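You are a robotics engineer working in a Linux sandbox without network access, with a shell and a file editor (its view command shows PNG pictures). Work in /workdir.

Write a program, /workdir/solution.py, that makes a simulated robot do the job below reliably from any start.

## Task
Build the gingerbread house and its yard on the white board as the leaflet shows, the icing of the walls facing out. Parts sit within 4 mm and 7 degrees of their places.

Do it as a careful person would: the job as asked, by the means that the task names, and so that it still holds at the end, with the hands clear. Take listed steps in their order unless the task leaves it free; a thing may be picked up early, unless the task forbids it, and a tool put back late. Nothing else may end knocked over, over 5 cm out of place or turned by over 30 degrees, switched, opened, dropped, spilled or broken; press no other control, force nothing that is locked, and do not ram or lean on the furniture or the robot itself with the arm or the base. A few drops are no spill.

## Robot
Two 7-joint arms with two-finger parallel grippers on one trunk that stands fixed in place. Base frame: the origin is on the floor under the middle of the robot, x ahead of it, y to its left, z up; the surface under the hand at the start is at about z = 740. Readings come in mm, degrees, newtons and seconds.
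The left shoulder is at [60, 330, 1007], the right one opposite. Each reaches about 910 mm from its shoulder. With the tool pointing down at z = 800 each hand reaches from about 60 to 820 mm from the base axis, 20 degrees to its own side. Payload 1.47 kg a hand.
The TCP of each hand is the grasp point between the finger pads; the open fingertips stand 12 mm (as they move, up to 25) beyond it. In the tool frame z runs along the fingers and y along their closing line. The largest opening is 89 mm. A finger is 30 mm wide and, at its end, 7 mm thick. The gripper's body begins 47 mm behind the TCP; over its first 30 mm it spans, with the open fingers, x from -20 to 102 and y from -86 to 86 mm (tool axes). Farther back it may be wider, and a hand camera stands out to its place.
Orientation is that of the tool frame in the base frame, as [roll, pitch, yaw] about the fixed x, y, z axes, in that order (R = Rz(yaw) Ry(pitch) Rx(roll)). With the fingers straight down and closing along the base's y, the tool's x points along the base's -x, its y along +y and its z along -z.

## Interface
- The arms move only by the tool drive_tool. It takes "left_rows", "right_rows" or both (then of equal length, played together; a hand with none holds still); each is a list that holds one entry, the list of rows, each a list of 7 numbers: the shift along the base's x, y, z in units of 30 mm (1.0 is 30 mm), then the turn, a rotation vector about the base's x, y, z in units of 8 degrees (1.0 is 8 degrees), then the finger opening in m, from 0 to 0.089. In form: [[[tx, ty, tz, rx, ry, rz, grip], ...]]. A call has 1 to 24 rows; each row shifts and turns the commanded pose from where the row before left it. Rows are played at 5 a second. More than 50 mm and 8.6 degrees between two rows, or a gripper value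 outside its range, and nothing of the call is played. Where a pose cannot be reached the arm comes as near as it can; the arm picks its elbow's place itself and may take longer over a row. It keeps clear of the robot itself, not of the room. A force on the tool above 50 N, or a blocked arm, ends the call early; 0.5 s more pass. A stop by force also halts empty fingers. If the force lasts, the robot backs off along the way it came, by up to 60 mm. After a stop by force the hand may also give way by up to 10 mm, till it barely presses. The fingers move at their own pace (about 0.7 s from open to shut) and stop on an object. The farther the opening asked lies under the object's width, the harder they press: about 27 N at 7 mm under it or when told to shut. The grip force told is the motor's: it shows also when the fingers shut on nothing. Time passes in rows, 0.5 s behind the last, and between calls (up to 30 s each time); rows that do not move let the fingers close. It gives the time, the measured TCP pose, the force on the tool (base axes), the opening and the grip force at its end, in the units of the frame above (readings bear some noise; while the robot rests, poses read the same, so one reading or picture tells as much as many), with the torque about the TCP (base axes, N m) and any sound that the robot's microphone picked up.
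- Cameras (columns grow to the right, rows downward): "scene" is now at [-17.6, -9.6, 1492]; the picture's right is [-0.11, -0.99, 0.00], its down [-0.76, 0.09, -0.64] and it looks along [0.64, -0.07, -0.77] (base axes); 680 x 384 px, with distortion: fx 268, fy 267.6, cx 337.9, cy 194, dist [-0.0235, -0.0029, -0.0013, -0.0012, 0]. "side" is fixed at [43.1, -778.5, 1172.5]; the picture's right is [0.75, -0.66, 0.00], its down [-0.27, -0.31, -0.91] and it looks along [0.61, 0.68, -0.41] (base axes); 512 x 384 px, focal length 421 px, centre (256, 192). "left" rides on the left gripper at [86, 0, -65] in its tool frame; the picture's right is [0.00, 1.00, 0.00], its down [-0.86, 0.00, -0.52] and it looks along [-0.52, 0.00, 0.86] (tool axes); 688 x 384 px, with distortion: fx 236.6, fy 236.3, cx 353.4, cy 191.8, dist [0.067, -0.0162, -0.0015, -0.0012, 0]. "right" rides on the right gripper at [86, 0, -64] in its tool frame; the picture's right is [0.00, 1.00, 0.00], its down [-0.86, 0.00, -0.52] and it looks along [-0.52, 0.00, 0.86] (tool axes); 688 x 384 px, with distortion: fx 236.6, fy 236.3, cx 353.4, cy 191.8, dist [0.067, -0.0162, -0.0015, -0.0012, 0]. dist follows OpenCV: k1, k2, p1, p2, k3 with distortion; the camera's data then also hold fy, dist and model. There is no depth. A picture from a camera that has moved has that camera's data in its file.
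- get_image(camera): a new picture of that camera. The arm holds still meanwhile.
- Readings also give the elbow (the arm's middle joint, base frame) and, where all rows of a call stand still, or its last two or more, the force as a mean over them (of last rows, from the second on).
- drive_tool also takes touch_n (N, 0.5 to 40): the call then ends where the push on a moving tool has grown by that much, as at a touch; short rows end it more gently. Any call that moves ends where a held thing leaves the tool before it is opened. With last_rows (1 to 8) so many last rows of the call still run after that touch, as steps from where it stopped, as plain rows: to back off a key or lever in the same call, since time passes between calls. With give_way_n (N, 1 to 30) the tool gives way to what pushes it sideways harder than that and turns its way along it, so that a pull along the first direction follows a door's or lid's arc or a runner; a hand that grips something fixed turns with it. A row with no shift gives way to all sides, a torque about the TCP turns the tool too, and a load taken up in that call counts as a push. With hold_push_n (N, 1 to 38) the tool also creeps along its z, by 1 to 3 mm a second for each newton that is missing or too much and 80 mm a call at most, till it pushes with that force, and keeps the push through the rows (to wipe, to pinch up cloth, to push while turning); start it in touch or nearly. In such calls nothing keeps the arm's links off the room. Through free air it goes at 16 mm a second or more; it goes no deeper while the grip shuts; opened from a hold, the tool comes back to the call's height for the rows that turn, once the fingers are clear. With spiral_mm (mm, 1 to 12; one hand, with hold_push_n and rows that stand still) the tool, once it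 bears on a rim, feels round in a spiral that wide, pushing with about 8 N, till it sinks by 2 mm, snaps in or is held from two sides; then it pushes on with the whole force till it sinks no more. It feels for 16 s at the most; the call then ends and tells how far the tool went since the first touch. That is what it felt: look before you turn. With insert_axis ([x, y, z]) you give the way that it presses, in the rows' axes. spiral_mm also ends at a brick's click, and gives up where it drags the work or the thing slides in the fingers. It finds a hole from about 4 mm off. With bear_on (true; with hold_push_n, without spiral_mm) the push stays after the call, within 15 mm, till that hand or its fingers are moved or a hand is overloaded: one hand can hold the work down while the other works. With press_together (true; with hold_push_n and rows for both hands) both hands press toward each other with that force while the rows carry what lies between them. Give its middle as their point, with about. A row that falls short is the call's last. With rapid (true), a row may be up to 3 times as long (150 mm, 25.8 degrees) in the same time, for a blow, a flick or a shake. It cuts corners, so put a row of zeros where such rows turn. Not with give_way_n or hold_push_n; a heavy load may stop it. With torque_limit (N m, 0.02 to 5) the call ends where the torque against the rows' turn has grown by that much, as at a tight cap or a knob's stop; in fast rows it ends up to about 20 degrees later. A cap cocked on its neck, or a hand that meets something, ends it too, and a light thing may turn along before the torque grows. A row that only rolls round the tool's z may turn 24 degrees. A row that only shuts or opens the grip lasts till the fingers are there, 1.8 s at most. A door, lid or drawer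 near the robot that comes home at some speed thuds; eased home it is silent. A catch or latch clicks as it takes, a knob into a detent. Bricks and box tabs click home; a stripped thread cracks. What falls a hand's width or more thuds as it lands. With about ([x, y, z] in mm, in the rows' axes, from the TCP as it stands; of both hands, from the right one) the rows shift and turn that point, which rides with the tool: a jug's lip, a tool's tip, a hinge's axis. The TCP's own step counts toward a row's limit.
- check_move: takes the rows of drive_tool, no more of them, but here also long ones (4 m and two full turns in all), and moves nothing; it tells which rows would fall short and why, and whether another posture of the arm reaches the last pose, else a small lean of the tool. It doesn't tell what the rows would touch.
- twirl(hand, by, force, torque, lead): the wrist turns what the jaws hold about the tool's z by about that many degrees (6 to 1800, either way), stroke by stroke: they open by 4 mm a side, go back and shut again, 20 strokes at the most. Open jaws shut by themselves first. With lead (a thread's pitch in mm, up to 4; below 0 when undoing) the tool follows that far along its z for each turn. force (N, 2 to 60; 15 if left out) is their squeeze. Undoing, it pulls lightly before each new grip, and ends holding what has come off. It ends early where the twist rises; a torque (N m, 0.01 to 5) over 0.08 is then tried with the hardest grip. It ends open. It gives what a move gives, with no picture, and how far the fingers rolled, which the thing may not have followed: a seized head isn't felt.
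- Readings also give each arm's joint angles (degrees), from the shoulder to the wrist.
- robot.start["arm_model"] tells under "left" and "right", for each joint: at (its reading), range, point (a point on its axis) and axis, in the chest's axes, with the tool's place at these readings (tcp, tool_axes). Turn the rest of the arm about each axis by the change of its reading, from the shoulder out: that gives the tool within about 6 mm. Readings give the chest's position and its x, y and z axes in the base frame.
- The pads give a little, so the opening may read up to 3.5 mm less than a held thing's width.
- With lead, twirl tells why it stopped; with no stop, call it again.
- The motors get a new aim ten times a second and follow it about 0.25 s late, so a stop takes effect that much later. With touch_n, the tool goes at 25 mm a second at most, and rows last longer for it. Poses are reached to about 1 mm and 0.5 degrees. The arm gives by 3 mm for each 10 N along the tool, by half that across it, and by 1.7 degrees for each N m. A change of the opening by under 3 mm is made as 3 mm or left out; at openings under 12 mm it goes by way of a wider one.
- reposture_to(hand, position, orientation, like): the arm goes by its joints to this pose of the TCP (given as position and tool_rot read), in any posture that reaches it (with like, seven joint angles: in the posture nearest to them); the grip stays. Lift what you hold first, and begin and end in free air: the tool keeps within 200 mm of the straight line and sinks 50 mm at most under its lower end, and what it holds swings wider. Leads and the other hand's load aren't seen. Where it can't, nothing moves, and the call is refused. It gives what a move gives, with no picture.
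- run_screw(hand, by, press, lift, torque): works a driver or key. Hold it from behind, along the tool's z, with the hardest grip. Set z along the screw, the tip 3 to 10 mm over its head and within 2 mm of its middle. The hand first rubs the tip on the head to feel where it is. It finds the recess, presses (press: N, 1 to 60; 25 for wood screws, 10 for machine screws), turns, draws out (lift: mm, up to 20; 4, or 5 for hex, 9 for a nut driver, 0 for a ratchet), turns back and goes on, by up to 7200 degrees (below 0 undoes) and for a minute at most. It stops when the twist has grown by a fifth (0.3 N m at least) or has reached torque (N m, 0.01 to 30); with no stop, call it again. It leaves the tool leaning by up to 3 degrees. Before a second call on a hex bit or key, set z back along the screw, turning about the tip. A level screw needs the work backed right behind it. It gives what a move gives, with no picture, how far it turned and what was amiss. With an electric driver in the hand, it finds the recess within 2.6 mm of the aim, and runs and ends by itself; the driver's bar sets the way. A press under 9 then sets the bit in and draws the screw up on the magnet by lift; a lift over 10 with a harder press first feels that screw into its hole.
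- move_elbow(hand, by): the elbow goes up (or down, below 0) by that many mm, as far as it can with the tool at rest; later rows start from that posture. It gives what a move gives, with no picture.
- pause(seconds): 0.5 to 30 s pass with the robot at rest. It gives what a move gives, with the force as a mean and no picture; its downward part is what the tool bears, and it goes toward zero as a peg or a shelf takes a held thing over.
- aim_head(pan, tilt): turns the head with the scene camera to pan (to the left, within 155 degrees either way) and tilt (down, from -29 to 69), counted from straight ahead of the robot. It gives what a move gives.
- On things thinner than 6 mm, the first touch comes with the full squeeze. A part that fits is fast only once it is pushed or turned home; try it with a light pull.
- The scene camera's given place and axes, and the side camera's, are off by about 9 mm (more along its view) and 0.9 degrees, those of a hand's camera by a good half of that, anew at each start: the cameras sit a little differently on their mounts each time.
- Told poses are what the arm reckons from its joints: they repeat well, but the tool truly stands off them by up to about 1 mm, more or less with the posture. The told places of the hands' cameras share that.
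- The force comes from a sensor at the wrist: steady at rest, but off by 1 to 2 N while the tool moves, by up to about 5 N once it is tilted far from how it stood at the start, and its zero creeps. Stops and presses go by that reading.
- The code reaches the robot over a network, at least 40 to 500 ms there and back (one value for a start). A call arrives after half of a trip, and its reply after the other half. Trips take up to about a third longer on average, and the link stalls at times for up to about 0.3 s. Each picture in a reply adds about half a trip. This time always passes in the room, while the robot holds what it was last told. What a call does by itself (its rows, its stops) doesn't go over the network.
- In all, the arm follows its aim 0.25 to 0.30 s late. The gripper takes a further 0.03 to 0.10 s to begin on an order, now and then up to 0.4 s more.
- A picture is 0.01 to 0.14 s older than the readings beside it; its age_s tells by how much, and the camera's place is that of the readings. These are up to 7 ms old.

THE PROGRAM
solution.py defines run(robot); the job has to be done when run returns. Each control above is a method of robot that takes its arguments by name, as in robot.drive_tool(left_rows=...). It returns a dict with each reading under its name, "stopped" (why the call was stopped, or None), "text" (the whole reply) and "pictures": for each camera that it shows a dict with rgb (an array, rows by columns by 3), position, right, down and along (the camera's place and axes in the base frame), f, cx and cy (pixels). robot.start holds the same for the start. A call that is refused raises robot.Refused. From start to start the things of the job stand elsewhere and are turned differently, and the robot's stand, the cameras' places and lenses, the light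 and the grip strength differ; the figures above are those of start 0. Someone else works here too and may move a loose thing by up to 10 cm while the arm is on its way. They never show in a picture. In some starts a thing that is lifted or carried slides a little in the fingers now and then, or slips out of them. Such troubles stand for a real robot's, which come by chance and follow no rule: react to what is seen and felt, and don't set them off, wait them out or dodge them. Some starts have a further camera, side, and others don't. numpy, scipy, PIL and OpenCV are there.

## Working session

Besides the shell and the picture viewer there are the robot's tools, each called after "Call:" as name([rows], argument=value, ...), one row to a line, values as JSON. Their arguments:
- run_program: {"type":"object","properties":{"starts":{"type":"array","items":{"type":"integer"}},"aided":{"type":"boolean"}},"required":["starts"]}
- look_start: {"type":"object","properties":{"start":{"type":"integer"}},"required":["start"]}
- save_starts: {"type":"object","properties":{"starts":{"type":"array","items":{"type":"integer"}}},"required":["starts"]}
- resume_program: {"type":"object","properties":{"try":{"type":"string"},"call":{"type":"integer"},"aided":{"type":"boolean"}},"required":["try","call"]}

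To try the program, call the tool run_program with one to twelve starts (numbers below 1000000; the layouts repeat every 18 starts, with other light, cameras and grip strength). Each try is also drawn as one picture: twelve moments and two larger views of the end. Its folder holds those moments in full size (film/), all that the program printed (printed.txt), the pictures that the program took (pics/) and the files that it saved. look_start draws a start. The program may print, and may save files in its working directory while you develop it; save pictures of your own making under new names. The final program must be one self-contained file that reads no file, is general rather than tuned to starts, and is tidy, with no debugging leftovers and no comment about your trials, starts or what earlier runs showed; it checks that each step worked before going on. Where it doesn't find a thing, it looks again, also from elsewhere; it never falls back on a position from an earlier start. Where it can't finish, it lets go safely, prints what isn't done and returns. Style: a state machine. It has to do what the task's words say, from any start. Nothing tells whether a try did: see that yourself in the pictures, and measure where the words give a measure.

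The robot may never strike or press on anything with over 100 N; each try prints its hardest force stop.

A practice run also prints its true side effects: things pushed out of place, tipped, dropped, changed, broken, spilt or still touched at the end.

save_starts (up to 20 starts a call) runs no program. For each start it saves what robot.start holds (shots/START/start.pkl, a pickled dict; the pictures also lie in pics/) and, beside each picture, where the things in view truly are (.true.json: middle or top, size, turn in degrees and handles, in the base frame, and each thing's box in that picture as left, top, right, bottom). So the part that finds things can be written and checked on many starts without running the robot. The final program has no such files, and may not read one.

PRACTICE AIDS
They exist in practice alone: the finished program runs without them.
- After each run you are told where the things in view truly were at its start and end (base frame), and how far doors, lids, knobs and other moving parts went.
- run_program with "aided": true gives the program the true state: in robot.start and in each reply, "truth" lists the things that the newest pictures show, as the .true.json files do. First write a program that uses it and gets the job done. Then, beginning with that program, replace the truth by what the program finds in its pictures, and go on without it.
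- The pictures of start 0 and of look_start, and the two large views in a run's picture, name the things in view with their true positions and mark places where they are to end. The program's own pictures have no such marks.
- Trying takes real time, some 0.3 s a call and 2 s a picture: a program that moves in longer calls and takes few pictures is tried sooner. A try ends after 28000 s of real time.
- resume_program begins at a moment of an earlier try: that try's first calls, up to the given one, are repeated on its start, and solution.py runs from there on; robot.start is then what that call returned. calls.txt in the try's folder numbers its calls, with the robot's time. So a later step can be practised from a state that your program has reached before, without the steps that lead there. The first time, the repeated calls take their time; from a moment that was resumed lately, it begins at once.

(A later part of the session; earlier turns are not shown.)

```bash
cd /workdir; cat src/40_arm.py src/45_table.py src/50_grasps.py
```

```text
# ------------------------------------------------------------------ the arms

DOWN = frame(axes=np.diag([-1.0, 1.0, -1.0]))
ARM_SPAN = 649.0
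WRIST_OFFSET = 76.0
WRIST_TO_TCP = 247.0
LEAST_SPARE = 6.0
LEAST_SHIFT, LEAST_TURN = 1.15, 0.55


def tool_pose(place, yaw, lean=(0, 0, 0)):
    """Fingers down, camera towards yaw + 180 degrees, then leaned by a level rotation vector."""
    return shift(place) @ turn(lean) @ turn(Z * yaw) @ DOWN


class Arm:
    """One arm: its kinematics, its moves and its camera."""

    def __init__(self, robot, side):
        self.robot, self.side = robot, side
        self.sign = 1 if side == 'left' else -1
        model, chest = robot.start['arm_model'][side], np.array(robot.start['chest position'], float)
        self.zero, self.limits = np.array(model['at'], float), np.array(model['range'], float)
        self.pivots, self.axes = np.array(model['point']) + chest, unit(model['axis'])
        self.tool = frame(np.array(model['tcp']) + chest, np.array(model['tool_axes']).T)
        self.shoulder = chest + (60, 330 * self.sign, 0)
        self.home = tool_pose((380, 400 * self.sign, 1000), 180)
        self.forget_calibration()
        self.read(robot.start)
        self.grip = min(self.opening, 89.0)

    def forget_calibration(self):
        """The camera's pose in the tool frame, and its white."""
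        self.mount, self.white = None, (1, 1, 1)

    def read(self, reply):
        def reading(name):
            return np.array(reply[f'{self.side}_{name}'], float)

        self.pose = frame(reading('position'), Rotation.from_euler('xyz', reading('tool_rot'), degrees=True).as_matrix())
        self.opening, self.squeeze = float(reading('opening')), float(reading('gripper_force'))
        self.stopped = reply['stopped']

    def forward(self, joints):
        moved, pivots, axes = np.eye(4), [], []
        for pivot, axis, angle in zip(self.pivots, self.axes, joints - self.zero):
            pivots.append(apply(moved, pivot))
            axes.append(moved[:3, :3] @ axis)
            moved = shift(pivots[-1]) @ turn(axes[-1] * angle) @ shift(-pivots[-1]) @ moved
        return moved @ self.tool, np.array(pivots), np.array(axes)

    def posture(self, pose):
        """Joint angles for a pose with the elbow up and the arm least twisted."""
        joints = np.array([bearing(pose[:3, 3] - self.shoulder), 0, 0, 90, 0, 80, 0.0])
        for attempt in range(80):
            tool, pivots, axes = self.forward(joints)
            error = np.r_[(pose - tool)[:3, 3] / 300, np.radians(rotation_of(pose @ inverse(tool)))]
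            jacobian = np.c_[np.cross(axes, tool[:3, 3] - pivots) / 300, axes].T
            solver = jacobian.T @ np.linalg.inv(jacobian @ jacobian.T + 1e-4 * np.eye(6))
            change = solver @ error
            if attempt < 60:
                change -= 0.3 * (np.eye(7) - solver @ jacobian) @ np.radians(joints * (0, 0, 1, 0, 1, 0, 0))
            change *= min(1, 0.2 / max(1e-9, np.abs(change).max()))
            joints = np.clip(joints + np.degrees(change), self.limits[:, 0] + 2, self.limits[:, 1] - 2)
        return joints

    def spare_reach(self, poses):
        """By how much the arm could stretch farther at a pose, or at each of many."""
        axis = poses[..., :3, 2]
        wrist = poses[..., :3, 3] - WRIST_TO_TCP * axis - self.shoulder
        along, across = (wrist * axis).sum(-1), np.linalg.norm(np.cross(wrist, axis), axis=-1)
        return ARM_SPAN - np.hypot(along, across - WRIST_OFFSET)

    def strain(self, poses):
        """How awkward a pose is, or each of many; infinite where the arm can't take it."""
        outward = np.einsum('...i,...ij->...j', poses[..., :3, 3] - self.shoulder, poses[..., :3, :3])
        roll = np.degrees(np.abs(np.arctan2(outward[..., 1], outward[..., 0])))
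        lean = np.degrees(np.arccos(np.clip(-poses[..., 2, 2], -1, 1)))
        spare = self.spare_reach(poses)
        strain = (lean / 40) ** 2 + (roll / 140) ** 4 + (np.maximum(45 - spare, 0) / 25) ** 2
        return np.where((spare > LEAST_SPARE) & (roll < 160) & (lean < 66), strain, np.inf)

    def within_reach(self, pose, spare):
        """The pose, drawn towards the shoulder as far as it takes to leave so much spare reach."""
        inward = -direction(bearing(pose[:3, 3] - self.shoulder))
        for _ in range(60):
            if self.spare_reach(pose) < spare:
                pose = shift(6 * inward) @ pose
        return pose

    def split(self, pose):
        """A pose as place, yaw and lean; the yaw is counted so that the wrist never passes its stop."""
        axis = pose[:3, 2]
        lean = unit(np.cross(-Z, axis)) * angle_between(-Z, axis)
        yaw = bearing(-(turn(-lean) @ pose)[:3, 0])
        outward = bearing(pose[:3, 3] - self.shoulder)
        return np.r_[pose[:3, 3], outward + (yaw - outward) % 360, lean]

    def path(self, start, goal, stride, swing=7.0):
        """Poses from start to goal, at most stride mm and swing degrees apart."""
        a, b = self.split(start), self.split(goal)
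        count = int(np.ceil(max(length((b - a)[:3]) / stride, length((b - a)[3:]) / swing, 1e-6)))
        return [tool_pose(c[:3], c[3], c[4:]) for c in np.linspace(a, b, count + 1)[1:]]

    def drive(self, poses, **options):
        rows = [np.r_[(b - a)[:3, 3] / 30, rotation_of(b @ inverse(a)) / 8, self.grip / 1000].tolist()
                for a, b in zip([self.pose] + poses, poses)]
        self.read(self.robot.drive_tool(**{f'{self.side}_rows': [rows]}, **options))

    def move(self, *goals, stride=35.0, **options):
        """Drives through the goals; tells whether it got to the end without a stop."""
        poses = []
        for start, goal in zip((self.pose,) + goals, goals):
            poses += self.path(start, goal, stride)
        for first in range(0, len(poses), 24):
            self.drive(poses[first:first + 24], **options)
            if self.stopped or max(apart(self.pose, poses[:first + 24][-1])) > 5:
                return False
        return True

    def settle(self, goal, point=(0, 0, 0), **options):
        """Brings a point of the tool to where a goal has it, as nearly as the arm's least steps allow."""
        for _ in range(4):
            twist = rotation_of(goal @ inverse(self.pose))
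            twist *= np.abs(twist) > LEAST_TURN / 2
            turned = shift(self.pose[:3, 3]) @ turn(twist) @ frame(axes=self.pose[:3, :3])
            miss = apply(goal, point) - apply(turned, point)
            miss *= np.abs(miss) > LEAST_SHIFT / 2
            if not miss.any() and not twist.any():
                break
            if not self.move(shift(miss) @ turned, **options):
                return False
        return True

        self.grip = float(np.clip(opening, 0, 89))
        self.drive([self.pose] * 2)

    def look(self):
        picture = self.robot.get_image(camera=self.side)['pictures'][self.side]
        if self.mount is None:
            self.mount = inverse(self.pose) @ told_camera(picture)
        return View(picture, self.pose @ self.mount, self.white, self.pose, self.opening)

    def reposture(self, pose):
        """Goes by the joints to a pose in free air, in the posture that leaves the most play."""
        angles = Rotation.from_matrix(pose[:3, :3]).as_euler('xyz', degrees=True)
        try:
            self.read(self.robot.reposture_to(hand=self.side, position=pose[:3, 3].tolist(),
                                              orientation=angles.tolist(), like=self.posture(pose).tolist()))
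        except self.robot.Refused:
            return False
        return not self.stopped


# ------------------------------------------------------------------ what is on the table

HOVER = 10.0
SEATED_WITHIN = (3.5, 6.0)


def tray(front, back):
    """The tray under a rack, in the rack's frame: its floor and its rims."""
    floor, rim = TRAY_FLOOR - RACK_TOP, TRAY_FLOOR - RACK_TOP + 9
    spans = [((-138, 138), (front, back), (floor - 5, floor))]
    spans += [(x, (front, back), (floor, rim)) for x in ((-138, -132), (132, 138))]
    spans += [((-132, 132), y, (floor, rim)) for y in ((front, front + 6), (back - 6, back))]
    return Shape([(Colour.TRAY, box(*span)) for span in spans], 4.0)


def box_gap(points, low, high):
    beyond = np.maximum(low - points, points - high)
    return np.linalg.norm(np.maximum(beyond, 0), axis=-1) + np.minimum(beyond.max(-1), 0)


def within(shape, a, b, distance, angle):
    """Whether two poses of a shape put its middle and its axes so near to each other."""
    return all(np.less(apart(a @ shift(shape.middle), b @ shift(shape.middle)), (distance, angle)))


class Thing:
    """Something and where it is believed to be; it rides along with its carrier, if it has one."""

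    def __init__(self, name, shape, carrier=None, local=None):
        self.name, self.shape, self.carrier, self.local = name, shape, carrier, local

    @property
    def pose(self):
        under = np.eye(4) if self.carrier is None else self.carrier.pose
        return None if self.local is None or under is None else under @ self.local

    @property
    def middle(self):
        return apply(self.pose, self.shape.middle)

    def put(self, pose, carrier=None):
        self.carrier, self.local = carrier, pose if carrier is None else inverse(carrier.pose) @ pose


class Seat(Thing):
    """A place for a part of some shape. The part goes in along the seat's z and is guided for the last entry mm.

    rest is the part's pose in the seat's frame.
    """

    def __init__(self, name, shape, carrier, local, entry=0.0, rest=np.eye(4)):
        super().__init__(name, shape, carrier, local)
        self.entry, self.rest = entry, rest

    @property
    def axis(self):
        return self.pose[:3, 2]

    def way_out(self):
        """The shift that frees a part from it."""
        return self.axis * (self.entry + HOVER)


class Part(Thing):
    def __init__(self, goal, slot=None):
        super().__init__(goal.name, goal.shape, *((slot.carrier, slot.local) if slot else ()))
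        self.goal, self.seat = goal, slot

    @property
    def done(self):
        return self.seat is self.goal

    def source(self):
        """Its seat, or one made for where it lies."""
        return self.seat or Seat('its former place', self.shape, None, shift(self.pose[:3, 3]), 8.0)

    def lose(self):
        self.carrier = self.local = self.seat = None


class Table:
    """Everything that the robot knows of; the parts are listed in the leaflet's order."""

    def __init__(self):
        self.board, self.leaflet = Thing('board', BOARD), Thing('leaflet', LEAFLET)
        self.racks = [Thing('house rack', HOUSE_RACK), Thing('yard rack', YARD_RACK)]
        self.trays = [Thing('tray', tray(*TRAY_SPANS[rack.shape]), rack, np.eye(4)) for rack in self.racks]
        self.slots = [Seat('a rack', shape, rack, local @ turn(Z * yaw), -local[2, 3])
                      for yaw in (0, 180) for rack in self.racks for shape, local in RACKED[rack.shape]]
        self.parts = []
        for name, shape, place, entry in STEPS:
            taken = [part.seat for part in self.parts]
            slot = next((slot for slot in self.slots if slot.shape is shape and slot not in taken), None)
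            self.parts.append(Part(Seat(name, shape, self.board, place, entry), slot))

    def bodies(self, *without):
        things = [self.board, self.leaflet, *self.racks, *self.trays, *self.parts]
        return [(thing.shape, thing.pose) for thing in things if thing.pose is not None and thing not in without]

    def bodies_at_turn(self, part):
        """The other bodies as they will stand when it is a part's turn."""
        earlier = self.parts[:self.parts.index(part)]
        return self.bodies(part, *earlier) + [(other.shape, other.goal.pose) for other in earlier]

    def load(self, carrier):
        """A carrier with the parts on it as one shape, and the things that make it up."""
        parts = [part for part in self.parts if part.carrier is carrier]
        return assembly((carrier.shape, np.eye(4)), *[(part.shape, part.local) for part in parts]), [carrier, *parts]

    def floor(self, point):
        """The height of the flat top that lies under a point."""
        tops = [(self.board, BOARD_TOP), *((rack, RACK_TOP) for rack in self.racks),
                *((tray, TRAY_FLOOR) for tray in self.trays)]
        return next((height for thing, height in tops if box_gap(
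            apply(inverse(thing.pose), point)[:2], thing.shape.low[:2], thing.shape.high[:2]) < 0), TABLE)

    def free_slots(self, part):
        others = [other.pose for other in self.parts if other is not part and other.pose is not None]
        return [slot for slot in self.slots
                if slot.shape is part.shape and all(apart(slot.pose, pose)[0] > 15 for pose in others)]

    def free_spots(self, part, rests):
        """Seats on the trays, on the board and in front of it where a part has room to rest in one of these ways."""
        shape = part.shape
        spots = [(tray, (x, tray.shape.low[1] + y, TRAY_FLOOR - RACK_TOP))
                 for y in (55, 100) for x in (0, -70, 70) for tray in self.trays]
        spots += [(self.board, (x, -155, -BOARD_THICKNESS)) for x in (0, -70, 70)]
        if all(other.done for other in self.parts[:self.parts.index(part)]):
            spots += [(self.board, (x, -62, 0)) for x in (0, -40, 40)]
        rests = [grounded(shape, rest @ shift(-shape.middle)) for rest in rests]
        seats = [Seat('a free spot', shape, carrier, shift(spot) @ turn(Z * yaw), 0, rest) for carrier, spot in spots
                 for rest in rests for yaw in range(0, 360 if rest[2, 2] < 1 else 360 // len(SYMMETRIES[shape]), 90)]
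        points = np.vstack([apply(pose, body.cloud) for body, pose in self.bodies(part) + self.bodies_at_turn(part)])
        points = {height: points[points[:, 2] > height + 2] for height in {seat.pose[2, 3] for seat in seats}}
        return [seat for seat in seats if shape.distance(apply(inverse(seat.pose @ seat.rest), points[seat.pose[2, 3]])) > 10]

    def register(self, part, pose):
        """Records a part's measured pose; near a seat it is in that seat, near a rest on a flat top it lies flat."""
        shape, middle = part.shape, apply(pose, part.shape.middle)
        for seat, turned in itertools.product([part.goal, *self.free_slots(part)], SYMMETRIES[shape]):
            if within(shape, seat.pose @ turned, pose, *np.add(SEATED_WITHIN, (0, 12 * (len(SYMMETRIES[shape]) > 2)))):
                part.seat = seat
                return part.put(pose, seat.carrier)
        for rest in RESTS[shape]:
            up = pose[:3, :3] @ rest[2, :3]
            levelled = about(shift(middle), turn(unit(np.cross(up, Z)) * angle_between(up, Z))) @ pose
            lying = grounded(shape, levelled, self.floor(middle))
            if within(shape, lying, pose, 4, 6):
                pose = lying
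        part.seat = None
        return part.put(pose)

    def bears(self, part):
        """Whether a finished part stands over this one."""
        low, high = part.shape.low, part.shape.high + 30 * Z
        return any(box_gap(apply(inverse(part.goal.pose) @ other.pose, other.shape.cloud), low, high).min() < 0
                   for other in self.parts[self.parts.index(part) + 1:] if other.done)


class Obstacles:
    """Distances from the hand, or from what it holds, to the bodies and the table."""

    def __init__(self, bodies):
        self.points = np.vstack([apply(pose, shape.cloud) for shape, pose in bodies]).T.copy()
        self.slabs = []
        for shape, pose in bodies:
            if shape in (BOARD, HOUSE_RACK, YARD_RACK) or shape.skin_colour[0] == Colour.TRAY:
                top = TRAY_FLOOR - RACK_TOP if shape.skin_colour[0] == Colour.TRAY else 0
                self.slabs.append((inverse(pose), shape.low, np.r_[shape.high[:2], top]))

    def above_ground(self, points):
        """The distance of each point from the table and from the flat things on it."""
        gaps = points[..., 2] - TABLE
        for back, low, high in self.slabs:
            gaps = np.minimum(gaps, box_gap(apply(back, points), low, high))
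        return gaps

    def points_in(self, pose, middle, half_size):
        """The points that lie in a box, both in the frame of a pose."""
        points = pose[:3, :3].T @ self.points - (pose[:3, 3] @ pose[:3, :3] + middle)[:, None]
        return points[:, (np.abs(points) < np.array(half_size)[:, None]).all(0)].T + middle

    def hand_gap(self, tool, opening):
        points = self.points_in(tool, (25, 0, -105), (105, 120, 160))
        return min(hand_gap(opening, points), self.above_ground(apply(tool, hand_corners(round(opening)))).min())

    def load_gap(self, shape, pose):
        points = self.points_in(pose, shape.middle, (shape.high - shape.low) / 2 + 25)
        return min(shape.distance(points), self.above_ground(apply(pose, shape.edge)).min())


# ------------------------------------------------------------------ grasps

# How the jaws can close on each part: the direction, the middle along it, the width, and a cost
# for holds on thin edges, which are for when no other will do.
FLAT = (Y, 0, 7, 0)
TIERS = [FLAT, (X, 0, 43.4, 3), (X, 0, 31, 3)]
HOLDS = {GABLE: [FLAT, (X, 0, 76.4, 3)], WALL: [FLAT, (X, 0, 80, 5)], FENCE: [FLAT, (X, 0, 60, 5)],
         LOWER_TREE: TIERS, UPPER_TREE: TIERS, CANE: [(Y, 0, 7.8, 0), (X, 0, 7.8, 3)],
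         CHIMNEY: [(X, 0, 27, 0), (Y, 0, 27, 0)], **{shape: [(Y, 0, 17.6, 0)] for shape in GUMDROPS.values()},
         ROOF: [(direction(angle), 0, 17, abs(angle) / 10) for angle in (0, 15, -15, 30, -30)] + [(X, 5.5, 77, 7)]}
JAW_PLAY = 6.0

Grasps = collections.namedtuple('Grasps', 'tool width contact size back cost')


def open_for(width):
    return min(width + 2 * JAW_PLAY, 89.0)


def shut_for(shape, width):
    """Thin parts take the full squeeze; on the others it would be too hard, and gumdrops are soft."""
    return 0.0 if width < 10 else width - 2.6 if shape in GUMDROPS.values() else width - 5


def pad_places(touching, blocking, near, palm):
    """Where the pads can lie on a part, from its samples as depth and side in the hand's directions.

    touching holds the samples that each of the two pads can meet, blocking those in the way of the fingers.
    Yields the fingertips' side and depth, the middle of the contact, and its size.
    """
    low, high = np.vstack(touching).min(0), np.vstack(touching).max(0)
    steps = np.maximum((high - low) / (12, 9), (1.5, 3.5))
    for side in (low[1] + high[1]) / 2 + steps[1] * np.arange(-4, 5):
        deepest = min(blocking[np.abs(blocking[:, 1] - side) < PAD_HALF_WIDTH + 2, 0].min(initial=np.inf) - 2,
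                      near[np.abs(near[:, 1] - side) < 30, 0].min(initial=np.inf) + palm, high[0] + 14)
        for depth in np.arange(deepest, low[0] + 3.5, -steps[0])[:16]:
            patches = [spots[(np.abs(spots - (depth - 19.5, side)) < (18.5, PAD_HALF_WIDTH - 1)).all(1)]
                       for spots in touching]
            if min(map(len, patches)) >= 2:
                yield side, depth, np.vstack(patches).mean(0), min(length(patch.std(0)) for patch in patches)


@functools.lru_cache(None)
def grasps_of(shape):
    """Every way to take a part, in the part's frame; back is how far the hand must go to be clear of it."""
    found = []
    for closing, middle, width, cost in HOLDS[shape]:
        beside = shape.cloud @ closing - middle
        touching = [shape.cloud[np.abs(sign * beside - width / 2) < 0.7] for sign in (-1, 1)]
        blocking = shape.cloud[(np.abs(beside) > width / 2 + 0.8) & (np.abs(beside) < open_for(width) / 2 + 9)]
        tip = max(fingertip(width), fingertip(open_for(width)))
        for angle in range(0, 360, 10):
            approach = apply(turn(closing * angle), -Z)
            axes = np.array([approach, np.cross(closing, approach)])
            for side, depth, contact, size in pad_places([points @ axes.T for points in touching], blocking @ axes.T,
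                                                         shape.cloud @ axes.T, tip + 40):
                tool = frame(closing * middle + (depth - tip, side) @ axes, np.c_[axes[1], closing, axes[0]])
                back = max(40, depth - (shape.cloud @ approach).min() + 14)
                found += [(pose, width, closing * middle + contact @ axes, size, back, cost)
                          for pose in (tool, tool @ turn(Z * 180))]
    return Grasps(*map(np.array, zip(*found)))


def weakness(shape, grasps, pose):
    """How insecure each grasp is for a part that stands or lies in this pose."""
    down, lever = -pose[2, :3], shape.skin.mean(0) - grasps.contact
    twist = np.abs((np.cross(lever, down) * grasps.tool[:, :3, 1]).sum(1))
    off_centre = np.abs(((grasps.contact - grasps.tool[:, :3, 3]) * grasps.tool[:, :3, 0]).sum(1))
    top_heavy = np.maximum(6 - lever @ down, 0)
    return grasps.cost / 2 + (8 + 0.4 * twist) / (grasps.size + 0.5) + top_heavy / 25 + off_centre / 40
```

```bash
cd /workdir; cat src/55_plan.py src/60_eyes.py
```

```text
# ------------------------------------------------------------------ planning

TRANSIT_GAP = 18.0
HOPELESS = 30.0
RELAY_COST = 4.0

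Plan = collections.namedtuple('Plan', 'cost arm seat grasp width back pick_turn place_turn')


class End:
    """One end of a transfer: what it costs to have the hand there with each grasp, in each turn of the part."""

    def __init__(self, arm, shape, pose, way_out, obstacles):
        self.grasps, self.way_out, self.obstacles = grasps_of(shape), way_out, obstacles
        self.tools = (pose @ SYMMETRIES[shape])[:, None] @ self.grasps.tool
        self.backed = self.tools.copy()
        self.backed[..., 3] -= self.tools[..., 2] * self.grasps.back[:, None]
        strain = np.max([arm.strain(tools) for tools in (self.tools, shift(way_out) @ self.tools, self.backed)], axis=0)
        for width in np.unique(self.grasps.width):
            chosen = (self.grasps.width == width) & np.isfinite(strain)
            tips = np.array([(x, y, fingertip(open_for(width)), 1) for x in (-PAD_HALF_WIDTH, PAD_HALF_WIDTH)
                             for y in np.array([-1, 1]) * (open_for(width) / 2 + 7)])
            grounded = obstacles.above_ground((tips @ transposed(self.tools[chosen]))[..., :3]).min(1) <= 1
            strain[chosen] += np.where(grounded, np.inf, 0)
        self.costs = strain + weakness(shape, self.grasps, pose)

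    def best(self, index, limit):
        """The least cost of a grasp with the hand's clearance counted in, and the turn that has it."""
        best, opening = (limit, None), open_for(self.grasps.width[index])
        for turned in np.argsort(self.costs[:, index]):
            cost, tool = self.costs[turned, index], self.tools[turned, index]
            if cost >= best[0]:
                break
            gap = np.inf
            for pose in (tool, tool @ shift(0, 0, -15), tool @ shift(0, 0, -35), shift(self.way_out / 2) @ tool,
                         shift(self.way_out) @ tool, self.backed[turned, index]):
                if cost + crowding(gap) < best[0]:
                    gap = min(gap, self.obstacles.hand_gap(pose, opening))
            if cost + crowding(gap) < best[0]:
                best = (cost + crowding(gap), turned)
        return best


def crowding(gap):
    """The cost of passing so near to something."""
    return 2.0 / gap ** 1.5 if gap > 1 else np.inf


def plan_transfer(arms, pose, source, seat, obstacles, limit=HOPELESS, shunned=()):
    """The best arm and grasp to take a part from its pose at a source to a seat, or None.

    Grasps like the shunned ones, which are tool poses at the source, cost more.
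    """
    shape, grasps, best = seat.shape, grasps_of(seat.shape), None
    for arm in arms:
        pick = End(arm, shape, pose, source.way_out(), obstacles)
        place = End(arm, shape, seat.pose @ seat.rest, seat.way_out(), obstacles)
        for tool in shunned:
            pick.costs += 3 * np.exp(5 * ((pick.tools * tool)[..., :3, :3].sum((-1, -2)) - 3))
        least = pick.costs.min(0), place.costs.min(0)
        for index in np.argsort(least[0] + least[1])[:1500]:
            if least[0][index] + least[1][index] >= limit - 0.1:
                break
            place_cost, place_turn = place.best(index, limit - least[0][index])
            pick_cost, pick_turn = pick.best(index, limit - place_cost) if place_turn is not None else (0, None)
            tool, width = grasps.tool[index], grasps.width[index]
            if pick_turn is not None and hand_gap(open_for(width), apply(inverse(tool), shape.cloud)) > 0.8:
                limit = pick_cost + place_cost
                best = Plan(limit, arm, seat, tool, width, grasps.back[index],
                            SYMMETRIES[shape][pick_turn], seat.rest @ SYMMETRIES[shape][place_turn])
    return best


def relays(part, table):
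    """Kinds of places where a part can wait for another grip, the safest first.

    Yields their extra cost, their seats, and the seats that the part may go on to.
    """
    slots = [slot for slot in table.free_slots(part) if slot is not part.seat]
    upright, *lying = RESTS[part.shape]
    yield RELAY_COST, slots, [part.goal]
    if part.shape not in (CANE, LOWER_TREE, UPPER_TREE):
        yield RELAY_COST * (3 if part.shape.high[1] < 5 else 1), table.free_spots(part, [upright]), [part.goal]
    if part.seat is None and part.pose[2, 2] < 0.9:
        yield RELAY_COST * 2, table.free_spots(part, lying), [part.goal, *slots[:1], *slots[-1:]]


def plan_relay(arms, part, table, limit, shunned=()):
    """The first leg of the cheapest way to a part's goal with a change of grip between, or None."""
    now, later = Obstacles(table.bodies(part)), Obstacles(table.bodies_at_turn(part))
    best = None
    for extra, seats, ends in relays(part, table):
        for end, seat in itertools.product(ends, seats):
            first = plan_transfer(arms, part.pose, part.source(), seat, now, min(limit - extra, HOPELESS), shunned)
            second = first and plan_transfer(arms, seat.pose @ seat.rest, seat, end, later,
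                                             min(limit - extra - first.cost, HOPELESS))
            if second:
                best, limit = first, first.cost + second.cost + extra - 1
        if best:
            break
    return best


def plan_route(arm, goal, obstacles, opening, load=None):
    """Waypoints from the arm's pose to a goal, as low as the obstacles allow, or None."""
    def gap(tool):
        least = obstacles.hand_gap(tool, opening)
        return least if load is None else min(least, obstacles.load_gap(load.shape, tool @ load.local))

    def passable(tool):
        needed = min([TRANSIT_GAP] + [end_gap - 1 + 0.1 * length((tool - end)[:3, 3]) for end, end_gap in ends])
        return arm.spare_reach(tool) > LEAST_SPARE - 4 and gap(tool) > needed

    ends = [(end, gap(end)) for end in (arm.pose, goal)]
    routes = [[goal]]
    for rise, pull in sorted(itertools.product((0, 25, 50, 80, 120, 170), (0, 60, 130)), key=sum):
        height = max(arm.pose[2, 3], goal[2, 3]) + rise
        up, over = (arm.within_reach(shift(0, 0, height - end[2, 3]) @ end, LEAST_SPARE + 4) for end in (arm.pose, goal))
        middle = (arm.split(up) + arm.split(over)) / 2
        middle = tool_pose(middle[:3] - pull * direction(bearing(middle[:3] - arm.shoulder)), middle[3], middle[4:])
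        routes.append([up, arm.within_reach(middle, 30), over, goal])
    for route in routes:
        poses = [pose for a, b in zip([arm.pose] + route, route) for pose in arm.path(a, b, 10, 5)]
        if all(passable(pose) for start in range(4) for pose in poses[start::4]):
            return route
    return None


def viewpoints(arm, target, distance, obstacles):
    """Poses of the tool from which its camera sees a spot, each from another side."""
    outward = direction(bearing(target - arm.shoulder))
    for roll, away, aside in ((0, 30, 0), (70, 15, 0), (-70, 15, 0), (0, 12, 25), (0, 0, 0), (0, 12, -25),
                              (140, 0, 0), (-140, 0, 0)):
        pose = tool_pose((0, 0, 0), bearing(outward) + 180 + roll, np.cross(outward, Z) * away + outward * aside)
        for farther in range(0, 150, 25):
            placed = arm.within_reach(shift(target - apply(pose, (10, 0, distance + farther))) @ pose, 25)
            if obstacles.hand_gap(placed, arm.grip) > 35:
                yield placed
                break


# ------------------------------------------------------------------ keeping track of things


def white_of(view, board):
    """The colour that the board's top has in a picture."""
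    _, u, v = view.faces(BOARD, board, [])
    return np.percentile(view.rgb[v, u], 60, axis=0)


def reversed_pose(shape, pose):
    """The pose after half a turn about the shape's own upright middle line."""
    return pose @ about(shift(shape.middle), turn(Z * 180))


def as_held(part, width):
    return pinched(part.shape, part.local, np.clip((part.carrier.opening - 0.45) / width, 0.78, 1))


def measure(shape, pose, views, bodies, pivot, play, stray, sink=np.inf):
    """Sights a shape at a pose with a little play, unless it has clearly strayed from there.

    Both play and stray are sizes along and about the axes of the pivot; it can't be lower by more than sink.
    """
    def possible(poses):
        return (poses - pose)[..., 2, :] @ np.r_[shape.middle, 1] > -sink

    near, far = (about(pivot, scatter(sizes, 1500)) @ pose for sizes in (play, stray))
    stayed = [sight(shape, pose, views, play, bodies, pivot, (5, 3, 2))]
    if shape is CANE:
        stayed.append(search(shape, near, views, np.array(play) / 2, bodies, pivot, tries=2))
    strayed = search(shape, far[possible(far)], views, np.array(stray) / 3, bodies, pivot, tries=2)
    return likeliest(max(stayed, key=merit), *[strayed] * int(possible(strayed.pose)))


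class Eyes:
    """Brings the table's beliefs into line with pictures."""

    def __init__(self, table):
        self.table, self.semblance = table, np.eye(4)

    def model(self, carrier):
        """The board or a rack with its parts as one shape, its height, and the bodies that may hide it."""
        shape, members = self.table.load(carrier)
        return shape, BOARD_TOP if carrier.shape is BOARD else RACK_TOP, self.table.bodies(*members, *self.table.trays)

    def discover(self, carrier, view):
        """Finds the board or a rack anywhere in the scene camera's picture."""
        shape, height, bodies = self.model(carrier)
        shape = BOARD if carrier.shape is BOARD else shape
        tint = {BOARD: Colour.WHITE, HOUSE_RACK: Colour.BISCUIT, YARD_RACK: Colour.PALE}[carrier.shape]
        poses = guesses(shape, tint, [view], [shift(0, 0, height)], count=60000)
        found = search(shape, poses[poses[:, 1, 0] < -0.4], [view], (12, 12, 6, 0.5, 0.5, 4), bodies)
        if found.support > 0.55:
            carrier.put(rested(found.pose, height))

    def discover_leaflet(self, view):
        behind = shift(self.table.board.pose[:2, 3] + (220, 0), TABLE) @ turn(Z * -90)
        found = search(LEAFLET, behind @ scatter((90, 70, 0, 0, 0, 12), 15000), [view], (12, 12, 1, 0.3, 0.3, 4))
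        if found.support > 0.55:
            self.table.leaflet.put(rested(found.pose, TABLE))

    def follow(self, carrier, views, astray=0.0):
        """Measures the board or a rack anew; astray is how far it may be from where it was."""
        before, (shape, height, bodies) = carrier.pose, self.model(carrier)
        start = rested(before, height)
        if astray:
            poses = start @ scatter((astray, astray, 0, 0, 0, 1 + astray / 5), int(300 * astray))
            start = rested(search(shape, poses, views, (7, 7, 2, 0.2, 0.2, 2.5), bodies, tries=3).pose, height)
        if carrier.shape is BOARD:
            carrier.put(start)
            shape, bodies = BOARD, self.table.bodies(carrier)
        found = fit(shape, start, views, (3, 3, 0.2 if shape is BOARD else 0.05, 0.03, 0.03, 1), bodies,
                    reaches=(7, 4, 2.5, 2))
        good = (found.support - (0.66 if shape is BOARD else 0.5)) * found.samples > 7
        carrier.put(found.pose if good else before)
        return good

    def recognise(self, part, views, trusting=False):
        """Sights a part about where it is believed to be and measures it anew; tells whether it shows there.

        If trusting, a part in a seat is taken to be in it or gone, and not askew.
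        """
        shape, pose, bodies = part.shape, part.pose, self.table.bodies(part)
        if not part.seat:
            found = measure(shape, pose, views, bodies, shift(part.middle), (3, 3, 0.05, 0.05, 0.05, 3), (15, 15, 0, 0, 0, 12))
        elif trusting:
            found = sight(shape, pose, views, PLAY[shape], bodies, pose, (5, 3, 2))
        else:
            found = measure(shape, pose, views, bodies, pose, PLAY[shape], (4, 4, 5, 6, 6, 6), sink=1.5)
        if convincing(found):
            self.table.register(part, found.pose)
        return found

    def note_grip(self, part, view, width):
        """Notes where a part, whose place in the fingers is known, seems to be from that hand's camera."""
        found = sight(as_held(part, width), part.pose, [view], (1, 0.5, 1.5, 0.1, 0.7, 0.1), self.table.bodies(part),
                      part.carrier.pose, (5, 3, 2))
        self.semblance = inverse(part.pose) @ found.pose if found.support > 0.5 else np.eye(4)

    def slid_pose(self, part, views, width):
        """The pose of a part in the fingers if it has slid or turned there, else None.

        The first of the views is that of the hand which holds it.
        """
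        arm, shape = part.carrier, as_held(part, width)
        semblance, slack = (self.semblance, (1.2, 1.2)) if len(views) == 1 else (np.eye(4), (2.5, 2))
        swivel = 5.0 * (part.shape is ROOF)
        found = measure(shape, part.pose @ semblance, views, self.table.bodies(part) + views[0].fingers, arm.pose,
                        np.array([3, 0.5, 3, 0.3 + swivel, 3, 0.3 + swivel]) * 0.1 * len(views) ** 2,
                        (3, 0, 8, swivel, 8, swivel))
        pose = found.pose @ inverse(semblance)
        return pose if found.support > 0.5 and not within(shape, pose, part.pose, *slack) else None

    def spot(self, part, views, near=None, radius=0.0):
        """Looks for a part in its seats, standing, lying or leaning: anywhere, or within a radius of a place."""
        shape, bodies = part.shape, self.table.bodies(part)
        known = [body for body in bodies if body[0] is LEAFLET or body[0] in RESTS]

        def among(rests, tilt, count):
            rests = [grounded(shape, rest, height) for rest in rests for height in (TABLE + 2, BOARD_TOP + 1)]
            poses = guesses(shape, Colour.STRIPED if shape is CANE else shape.skin_colour[0], views, rests, known, count, near, radius)
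            return search(shape, poses, views, (4, 4, 2 + tilt / 3, tilt, tilt, 6), bodies)

        seats = [seat.pose for seat in (part.goal, *self.table.free_slots(part))
                 if near is None or length((seat.pose[:3, 3] - near)[:2]) < radius + shape.radius]
        sightings = [sight(shape, pose, views, (1, 1, 1, 1, 1, 1), bodies) for pose in seats]
        sightings = sorted(sightings + [among(RESTS[shape][:1], 0.3, 12000)], key=merit)[-1:]
        if near is not None:
            wobbles = scatter((0, 0, 0, 25, 25, 0), 90)
            leaning = [wobble @ rest for wobble, rest in zip(wobbles, itertools.cycle(RESTS[shape]))]
            askew = [pose @ about(shift(shape.middle), scatter((5, 5, 8, 10, 10, 8), 4000)) for pose in seats]
            sightings += [among(RESTS[shape], 0.5, 25000), among(leaning, 6, 40000)]
            sightings += [search(shape, np.vstack(askew), views, (3, 3, 3, 4, 4, 4), bodies)] if askew else []
        found = likeliest(*sightings)
        if found.pose is not None and shape is ROOF:
            found = max(found, sight(shape, reversed_pose(shape, found.pose), views, (3, 3, 2, 1, 1, 3), bodies), key=merit)
        if convincing(found):
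            self.table.register(part, found.pose)
            self.read_icing(part, views)
        return convincing(found)

    def face_colours(self, part, views, side, columns, rows):
        """The colours that the pictures show at a grid of spots on the front (-1) or back (1) of a plate."""
        points = apply(part.pose, [(x, 3.5 * side, z) for x in columns for z in rows])
        colours = [np.zeros((0, 3))]
        for view in views:
            facing = points[unit(view.eye - points) @ part.pose[:3, 1] * side > 0.3]
            u, v = np.int32(view.project(facing[view.sees(facing, self.table.bodies(part))]) + 0.5).T
            colours.append(view.rgb[v, u] + 4)
        return np.vstack(colours)

    def read_icing(self, part, views):
        """Turns the belief about a gable or a wall round if its icing is on the other side."""
        def icing(side):
            red, _, blue = self.face_colours(part, views, side, np.arange(-34, 35, 1.5), np.arange(24, 61, 1.5)).T
            return np.mean(blue > 0.55 * red) if len(red) > 300 else 0.025

        if part.shape in (GABLE, WALL) and icing(1) > icing(-1):
            self.table.register(part, reversed_pose(part.shape, part.pose))

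    def door_on(self, gable, views):
        """Above zero if a gable shows the red door, below if it doesn't, and zero if its front isn't seen."""
        middle, beside = (self.face_colours(gable, views, -1, columns, range(30, 49, 2))
                          for columns in (range(-8, 9, 2), (-27, -25, -23, -21, 21, 23, 25, 27)))
        if min(len(middle), len(beside)) < 20:
            return 0.0
        return np.median(np.log(middle[:, 0] / middle[:, 1])) - np.median(np.log(beside[:, 0] / beside[:, 1])) - 0.3
```

```bash
cd /workdir; cat src/70_job.py
```

```text
# ------------------------------------------------------------------ the job

State = enum.Enum('State', 'ORIENT CALIBRATE SURVEY CHOOSE SEEK PLAN APPROACH GRASP CARRY SHOW RETREAT AIM '
                           'INSERT GIVE_UP RELEASE CHECK INSPECT FINISH DONE')
# Pan and tilt of the head for another look.
GLANCES = [(0, 50), (28, 48), (-28, 48), (0, 38), (0, 62)]
# Places to look at for a part that isn't found.
SWEEP = [np.array([x, y, TABLE]) for y in (130, -130, 400, -400) for x in (480, 720)]
# Offsets along and across a part to try when it lands on the rim of its seat.
FEELING = [(0, 0), (0, 0), (0, 1.5), (0, -1.5), (2.5, 0), (-2.5, 0), (0, 3), (0, -3),
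           (2.5, 1.5), (-2.5, -1.5), (-2.5, 1.5), (2.5, -1.5)]
LOOKOUT = 45.0
AWKWARD = 12.0


class Builder:
    """The state machine. Each state is a method of the same name that returns the next state."""

    def __init__(self, robot):
        self.robot, self.table = robot, Table()
        self.arms = [Arm(robot, side) for side in ('left', 'right')]
        self.eyes = Eyes(self.table)
        self.scene_correction, self.scene_white = np.eye(4), (1, 1, 1)
        self.part = self.job = self.way_back = self.last_seen = self.just_found = None
        self.early, self.shunned = [], collections.defaultdict(list)
        self.tries, self.stage_tries = collections.Counter(), collections.Counter()

    # ---- helpers

    def again(self, what, most):
        """Counts a try at something with the present part; tells whether it is still allowed."""
        self.tries[what, self.part] += 1
        return self.tries[what, self.part] <= most

    def load_of(self, arm):
        return next((part for part in self.table.parts if part.carrier is arm), None)

    def travel(self, arm, goal):
        """Takes a hand and its load through free air to a goal, with the other hand out of its way."""
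        for other in self.arms:
            if other is not arm and goal is not arm.home:
                self.park(other)
        load = self.load_of(arm)
        route = plan_route(arm, goal, Obstacles(self.table.bodies(load)), max(arm.grip, arm.opening), load)
        return route is not None and arm.move(*route)

    def park(self, arm):
        if max(apart(arm.pose, arm.home)) > 15:
            if self.table.board.pose is not None and not self.travel(arm, arm.home):
                arm.move(arm.within_reach(shift(0, 0, max(0, 960 - arm.pose[2, 3])) @ arm.pose, 20), touch_n=10)
            arm.reposture(arm.home)

    def overview(self):
        for arm in self.arms[::-1]:
            self.park(arm)
        picture = self.robot.get_image(camera='scene')['pictures']['scene']
        return View(picture, told_camera(picture) @ self.scene_correction, self.scene_white)

    def look_at(self, spot, distance, count, arm=None):
        """Pictures of a spot from several sides."""
        arm, views = arm or min(self.arms, key=lambda arm: length(spot - arm.shoulder)), []
        arm.grip = 20.0
        for pose in viewpoints(arm, spot, distance, Obstacles(self.table.bodies())):
            if len(views) < count and self.travel(arm, pose):
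                views.append(arm.look())
        return views

    def review(self):
        """Looks from the head whether the board or a rack has been moved; returns the picture."""
        scene = self.overview()
        for carrier in (self.table.board, *self.table.racks):
            before = carrier.pose
            if self.eyes.follow(carrier, [scene], 50) and within(carrier.shape, before, carrier.pose, 14, 4):
                carrier.put(before)
        return scene

    def find(self, part, views, near=None):
        """Finds a part in the pictures or else in new ones from elsewhere, and makes sure of it from close by."""
        views = list(views)
        for place in SWEEP + [None]:
            if self.eyes.spot(part, views, near, 130):
                guess = part.middle
                close = self.look_at(guess, 120, 3)
                part.lose()
                if close and self.eyes.spot(part, close, guess, 25):
                    return True
                views += close
            if place is not None:
                views, near = views[-6:] + self.look_at(place, 220, 2), place
        return False

    def holding(self):
        return self.job.arm.squeeze > 2 and self.job.arm.opening > self.job.width - 4.5

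    def tool_at(self, height, along=0.0, across=0.0):
        """The tool's pose that holds the part so high over its seat."""
        return self.job.seat.pose @ shift(along, across, height) @ self.job.place_turn @ inverse(self.part.local)

    def height(self):
        """How high the part is over its seat."""
        return (self.job.arm.pose - self.tool_at(0))[:3, 3] @ self.job.seat.axis

    def missing(self):
        """The part isn't where it was believed to be."""
        self.last_seen = np.r_[self.part.middle[:2], BOARD_TOP]
        self.part.lose()
        return State.SEEK

    def needs_showing(self, view):
        """Follows the part in the fingers. A thin one is seen edge-on there, which can't tell how it has slid."""
        pose = self.eyes.slid_pose(self.part, [view], self.job.width)
        if pose is not None and self.job.width > 10 and pose[2, 3] < self.part.pose[2, 3] + 0.7:
            self.part.put(pose, self.job.arm)
        return pose is not None and self.job.width < 10 and self.stage_tries['show'] < 2

    def follow_seat(self, view, astray=0.0):
        """Measures what the part goes onto; tells whether that was found."""
        carrier = self.job.seat.carrier
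        carrier = carrier and (carrier.carrier or carrier)
        return not carrier or self.eyes.follow(carrier, [view]) or bool(astray) and self.eyes.follow(carrier, [view], astray)

    # ---- getting to know the table

    def orient(self):
        """Finds the board, the racks and the leaflet roughly, from the head."""
        table = self.table
        for thing in (table.board, table.leaflet, *table.racks):
            thing.put(None)
        for glance in [None] + GLANCES:
            if glance:
                self.robot.aim_head(pan=glance[0], tilt=glance[1])
            view = self.overview()
            if table.board.pose is None:
                self.eyes.discover(table.board, view)
            if table.board.pose is not None:
                if self.scene_white == (1, 1, 1):
                    self.scene_white = tuple(white_of(view, table.board.pose))
                    view = self.overview()
                for rack in table.racks:
                    if rack.pose is None:
                        self.eyes.discover(rack, view)
                if table.leaflet.pose is None:
                    self.eyes.discover_leaflet(view)
            if all(thing.pose is not None for thing in (table.leaflet, *table.racks)):
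                break
        if any(rack.pose is None for rack in table.racks):
            return State.FINISH
        self.robot.aim_head(pan=bearing(table.board.middle), tilt=50)
        return State.CALIBRATE

    def calibrate(self):
        """Learns from the board how the cameras really sit."""
        board = self.table.board
        for arm in self.arms:
            arm.forget_calibration()
            views, fits = [], []
            for view in self.look_at(board.pose[:3, 3], 140, 6, arm):
                poses = board.pose @ scatter((14, 14, 10, 0, 0, 2.5), 2500)
                pose = search(BOARD, poses, [view], (9, 9, 9, 0.5, 0.5, 2), tries=3).pose
                found = fit(BOARD, pose, [view], (5, 5, 5, 2, 2, 2), pivot=pose)
                if found.support > 0.8:
                    views.append(view)
                    fits.append(found)
            correction, pose, misfits = calibrate(views, fits) if len(views) > 3 else (None, None, [np.inf])
            if max(misfits) > 7:
                self.park(arm)
                return State.ORIENT if self.again('calibrate', 4) else State.FINISH
            arm.mount = inverse(pads_offset(views, correction, arm.opening)) @ arm.mount @ correction
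            arm.white = np.mean([white_of(view, found.pose) for view, found in zip(views, fits)], 0)
            board.put(pose)
        return State.SURVEY

    def survey(self):
        """Measures the racks, tells the gables and their sides apart, and finds the loose parts."""
        table, scene = self.table, self.overview()
        seen = search(BOARD, table.board.pose @ scatter((14, 14, 5, 0, 0, 1), 2000), [scene], (8, 8, 4, 0.4, 0.4, 1))
        if seen.support > 0.7 and within(BOARD, seen.pose, table.board.pose, 35, 3):
            correction = inverse(scene.pose) @ table.board.pose @ inverse(seen.pose) @ scene.pose
            scene.pose, self.scene_correction = scene.pose @ correction, self.scene_correction @ correction
            self.eyes.discover_leaflet(scene)
        views = []
        for rack in table.racks:
            close = self.look_at(apply(rack.pose, (0, -70, 0)), 210, 3)
            if not close or not self.eyes.follow(rack, close, 14):
                self.overview()
                return State.ORIENT if self.again('survey', 2) else State.FINISH
            views += close
        self.sort_gables(views)
        loose = [part for part in table.parts if part.seat is None]
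        if not all(self.find(part, [scene] + views) for part in loose):
            return State.FINISH
        left, right = [part for part in loose if part.shape is ROOF]
        if left.pose[1, 3] < right.pose[1, 3]:
            left.local, right.local = right.local, left.local
        self.early = [part for part in loose if part.shape is not ROOF and not plan_transfer(
            self.arms, part.pose, part.source(), part.goal, Obstacles(table.bodies_at_turn(part)), AWKWARD)]
        return State.CHOOSE

    def sort_gables(self, views):
        for part in self.table.parts:
            self.eyes.read_icing(part, views)
        door, window = [part for part in self.table.parts if part.shape is GABLE]
        if not self.eyes.door_on(door, views) and not self.eyes.door_on(window, views):
            views = self.look_at(door.carrier.middle, 180, 8)
        if self.eyes.door_on(door, views) < self.eyes.door_on(window, views):
            door.local, door.seat, window.local, window.seat = window.local, window.seat, door.local, door.seat

    # ---- one part after the other

    def choose(self):
        """Takes the leaflet's next step, once the parts that the house would shut in are out of the way."""
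        self.part = next(iter(self.early + [part for part in self.table.parts if not part.done]), None)
        return State.PLAN if self.part else State.INSPECT

    def seek(self):
        if not self.again('seek', 8):
            return State.FINISH
        scene, views = self.review(), self.look_at(self.last_seen, 190, 3)
        for carrier in (self.table.board, *self.table.racks):
            if views and length(carrier.middle - self.last_seen) < 250:
                self.eyes.follow(carrier, views, 8)
        self.just_found = self.part
        return State.CHOOSE if self.find(self.part, [scene] + views, self.last_seen) else State.FINISH

    def plan(self):
        part, shunned = self.part, self.shunned[self.part]
        if not self.again('plan', 16):
            return State.FINISH
        self.job = part not in self.early and plan_transfer(
            self.arms, part.pose, part.source(), part.goal, Obstacles(self.table.bodies(part)), shunned=shunned)
        if not self.job or self.job.cost > AWKWARD and self.again('relay', 2):
            self.job = plan_relay(self.arms, part, self.table, self.job.cost if self.job else np.inf, shunned) or self.job
        if not self.job and part in self.early:
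            self.early.remove(part)
            return State.CHOOSE
        return State.APPROACH if self.job else State.FINISH

    def approach(self):
        """Goes to just before the grasp and makes sure that the part is there."""
        part, job, arm = self.part, self.job, self.job.arm
        arm.grip, planned, seat = open_for(job.width), part.pose, part.seat
        before = planned @ job.pick_turn @ job.grasp @ shift(0, 0, -job.back)
        if not self.travel(arm, before):
            self.shunned[part].append(before)
            self.park(arm)
            return State.PLAN
        view = arm.look()
        steady = part.carrier is None or self.eyes.follow(part.carrier, [view])
        if not (steady and convincing(self.eyes.recognise(part, [view], True))) and self.just_found is not part:
            return self.missing()
        if part.seat is not seat or not within(part.shape, planned, part.pose, 5, 5):
            return State.PLAN if part.seat is seat else self.missing()
        self.just_found = None
        return State.GRASP

    def grasp(self):
        """Goes in by touch, shuts the jaws, and lifts the part clear of where it stood."""
        part, job, arm, source = self.part, self.job, self.job.arm, self.part.source()
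        tool = part.pose @ job.pick_turn @ job.grasp
        before = tool @ shift(0, 0, -job.back)
        if arm.settle(before) and (arm.settle(tool, stride=3, touch_n=4) or max(apart(arm.pose, tool)) < 2.5):
            miss = step_between(tool, arm.pose)
            arm.set_grip(shut_for(part.shape, job.width))
            if self.holding() and arm.opening < job.width + 2:
                self.way_back = job._replace(seat=source, place_turn=inverse(source.pose) @ part.pose @ job.pick_turn)
                part.carrier, part.seat = arm, None
                part.local = inverse(job.grasp @ motion(miss * (1, 0, 1, 0, 1, 0)))
                self.stage_tries.clear()
                self.eyes.note_grip(part, arm.look(), job.width)
                arm.move(shift(source.way_out()) @ arm.pose, stride=5, touch_n=15)
                return State.CARRY
            arm.set_grip(open_for(job.width))
        self.shunned[part].append(tool)
        arm.move(before, stride=5, touch_n=8)
        return self.missing()

    def carry(self):
        """Takes the part to a lookout over its seat and finds the seat from there."""
        arm = self.job.arm
        if self.holding():
            if self.needs_showing(arm.look()):
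                return State.SHOW
            lookout = arm.within_reach(shift(Z * LOOKOUT) @ self.tool_at(self.job.seat.entry + HOVER), LEAST_SPARE + 4)
            if self.travel(arm, lookout) and self.holding() and self.follow_seat(arm.look(), 45):
                return State.AIM
        if not self.holding():
            return self.missing()
        self.stage_tries['carry'] += 1
        return State.RETREAT if self.stage_tries['carry'] < 4 else State.GIVE_UP

    def show(self):
        """Holds the part up to the other hand's camera, which sees from the side how it sits in the fingers."""
        part, arm = self.part, self.job.arm
        other = self.arms[arm is self.arms[0]]
        self.stage_tries['show'] += 1
        lean = np.r_[arm.split(arm.pose)[4:] @ turn(Z * (arm.split(arm.pose)[3] - 180))[:3, :3]]
        if self.travel(arm, tool_pose((390, 70 * arm.sign, 1020), 180, lean)) and self.holding():
            side_on = tool_pose((0, 0, 0), 90 * arm.sign, 55 * arm.sign * X)
            other.grip = 89.0
            if other.move(shift(part.middle - apply(side_on, (10, 0, 170))) @ side_on):
                views = [arm.look(), other.look()]
                pose = self.eyes.slid_pose(part, views, self.job.width)
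                if pose is not None:
                    part.put(pose, arm)
                self.eyes.note_grip(part, views[0], self.job.width)
            other.move(other.home)
        return State.CARRY

    def retreat(self):
        """Takes the arm back with its load, for a fresh posture and a look from the head."""
        if self.travel(self.job.arm, self.job.arm.home):
            self.review()
        return State.CARRY

    def aim(self):
        """Holds the part just over its seat and measures both there."""
        arm, height = self.job.arm, self.job.seat.entry + HOVER
        self.stage_tries['aim'] += 1
        if self.stage_tries['aim'] > len(FEELING) + 8:
            return State.GIVE_UP
        hover = self.tool_at(height)
        route = plan_route(arm, hover, Obstacles(self.table.bodies(self.part)), arm.opening, self.part) or [hover]
        arrived = arm.move(*route, stride=5, touch_n=6)
        if not self.holding():
            return self.missing()
        if not arrived:
            arm.move(shift(Z * 20) @ arm.pose, stride=5, touch_n=15)
            return State.SHOW if self.stage_tries['show'] < 4 else State.CARRY
        view = arm.look()
        if self.needs_showing(view):
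            return State.SHOW
        self.follow_seat(view)
        return State.INSERT if max(apart(hover, self.tool_at(height))) < 4 else State.AIM

    def insert(self):
        """Lowers the part by touch until it bears on the bottom of its seat."""
        part, seat, arm = self.part, self.job.seat, self.job.arm
        offset, touched = FEELING[self.stage_tries['insert']], False
        self.stage_tries['insert'] += 1
        for height in [seat.entry + 4] + [height for height in (33, 16) if height < seat.entry]:
            if not arm.settle(self.tool_at(height, *offset), part.local[:3, 3], stride=3, touch_n=4):
                break
        for force in (3.5, 3.5 if part.shape in GUMDROPS.values() else 7):
            if self.holding() and self.height() > 1.5:
                arm.move(shift(-seat.axis * (self.height() + 6)) @ arm.pose, stride=1.4, touch_n=force)
                touched |= bool(arm.stopped)
        if not self.holding():
            return self.missing()
        if touched and -4.5 < self.height() < min(0.6 * seat.entry or 4.5, 4.5):
            return State.RELEASE
        arm.move(shift(seat.axis * (seat.entry + HOVER - self.height())) @ arm.pose, stride=4, touch_n=15)
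        if self.stage_tries['insert'] in (1, 6) and self.job.width < 10:
            return State.SHOW
        return State.AIM if self.stage_tries['insert'] < len(FEELING) else State.GIVE_UP

    def give_up(self):
        """Takes the part back to where it came from, or else sets it down."""
        part, job, arm = self.part, self.job, self.job.arm
        if job is not self.way_back:
            self.shunned[part].append(self.way_back.seat.pose @ self.way_back.place_turn @ job.grasp)
            self.job = self.way_back
            self.stage_tries.clear()
            return State.CARRY
        self.let_go(arm)
        return self.missing()

    def let_go(self, arm):
        """Lowers the load until it bears on something, and opens the jaws there."""
        part = self.load_of(arm)
        drop = apply(part.pose, part.shape.edge)[:, 2].min() - TABLE
        arm.move(shift(-Z * (drop + 3)) @ arm.pose, stride=4, touch_n=3)
        part.put(part.pose)
        arm.set_grip(open_for(self.job.width))
        arm.move(arm.pose @ shift(0, 0, -self.job.back), stride=5, touch_n=8)

    def release(self):
        part, job, arm = self.part, self.job, self.job.arm
        arm.set_grip(open_for(job.width))
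        self.table.register(part, job.seat.pose @ job.place_turn)
        arm.move(arm.pose @ shift(0, 0, -job.back), stride=5, touch_n=6)
        if part in self.early:
            self.early.remove(part)
        return State.CHECK

    def check(self):
        """Looks whether the part stayed where it was put; in doubt also from other sides."""
        part, arm, seat, pose = self.part, self.job.arm, self.part.seat, self.part.pose
        views = []
        for more in (lambda: [arm.look()], lambda: self.look_at(part.middle, 130, 2, arm)):
            self.table.register(part, pose)
            views += more()
            if part.carrier:
                self.eyes.follow(part.carrier, views)
            if convincing(self.eyes.recognise(part, views)) and part.seat is seat:
                return State.CHOOSE
        return self.missing()

    # ---- the end

    def inspect(self):
        """Looks over the finished work from several sides."""
        if self.again('inspect', 3):
            board = self.table.board
            views = self.look_at(apply(board.pose, (0, 0, 40)), 170, 3)
            if views and self.eyes.follow(board, views, 10):
                for self.part in [part for part in self.table.parts if not self.table.bears(part)]:
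                    found = self.eyes.recognise(self.part, views)
                    if not self.part.done or found.samples > 60 and found.support < 0.35:
                        return self.missing()
        return State.FINISH

    def finish(self):
        for arm in self.arms:
            if self.load_of(arm):
                self.let_go(arm)
            self.park(arm)
        return State.DONE


def run(robot):
    builder, state = Builder(robot), State.ORIENT
    while state is not State.DONE:
        try:
            state = getattr(builder, state.name.lower())()
        except robot.Refused as refusal:
            print(f'Refused while in {state.name}: {refusal}')
            state = State.DONE if state is State.FINISH else State.FINISH
    undone = [part.name for part in builder.table.parts if not part.done]
    print('Not in place: ' + ', '.join(undone) if undone else 'The house and its yard are built.')
```

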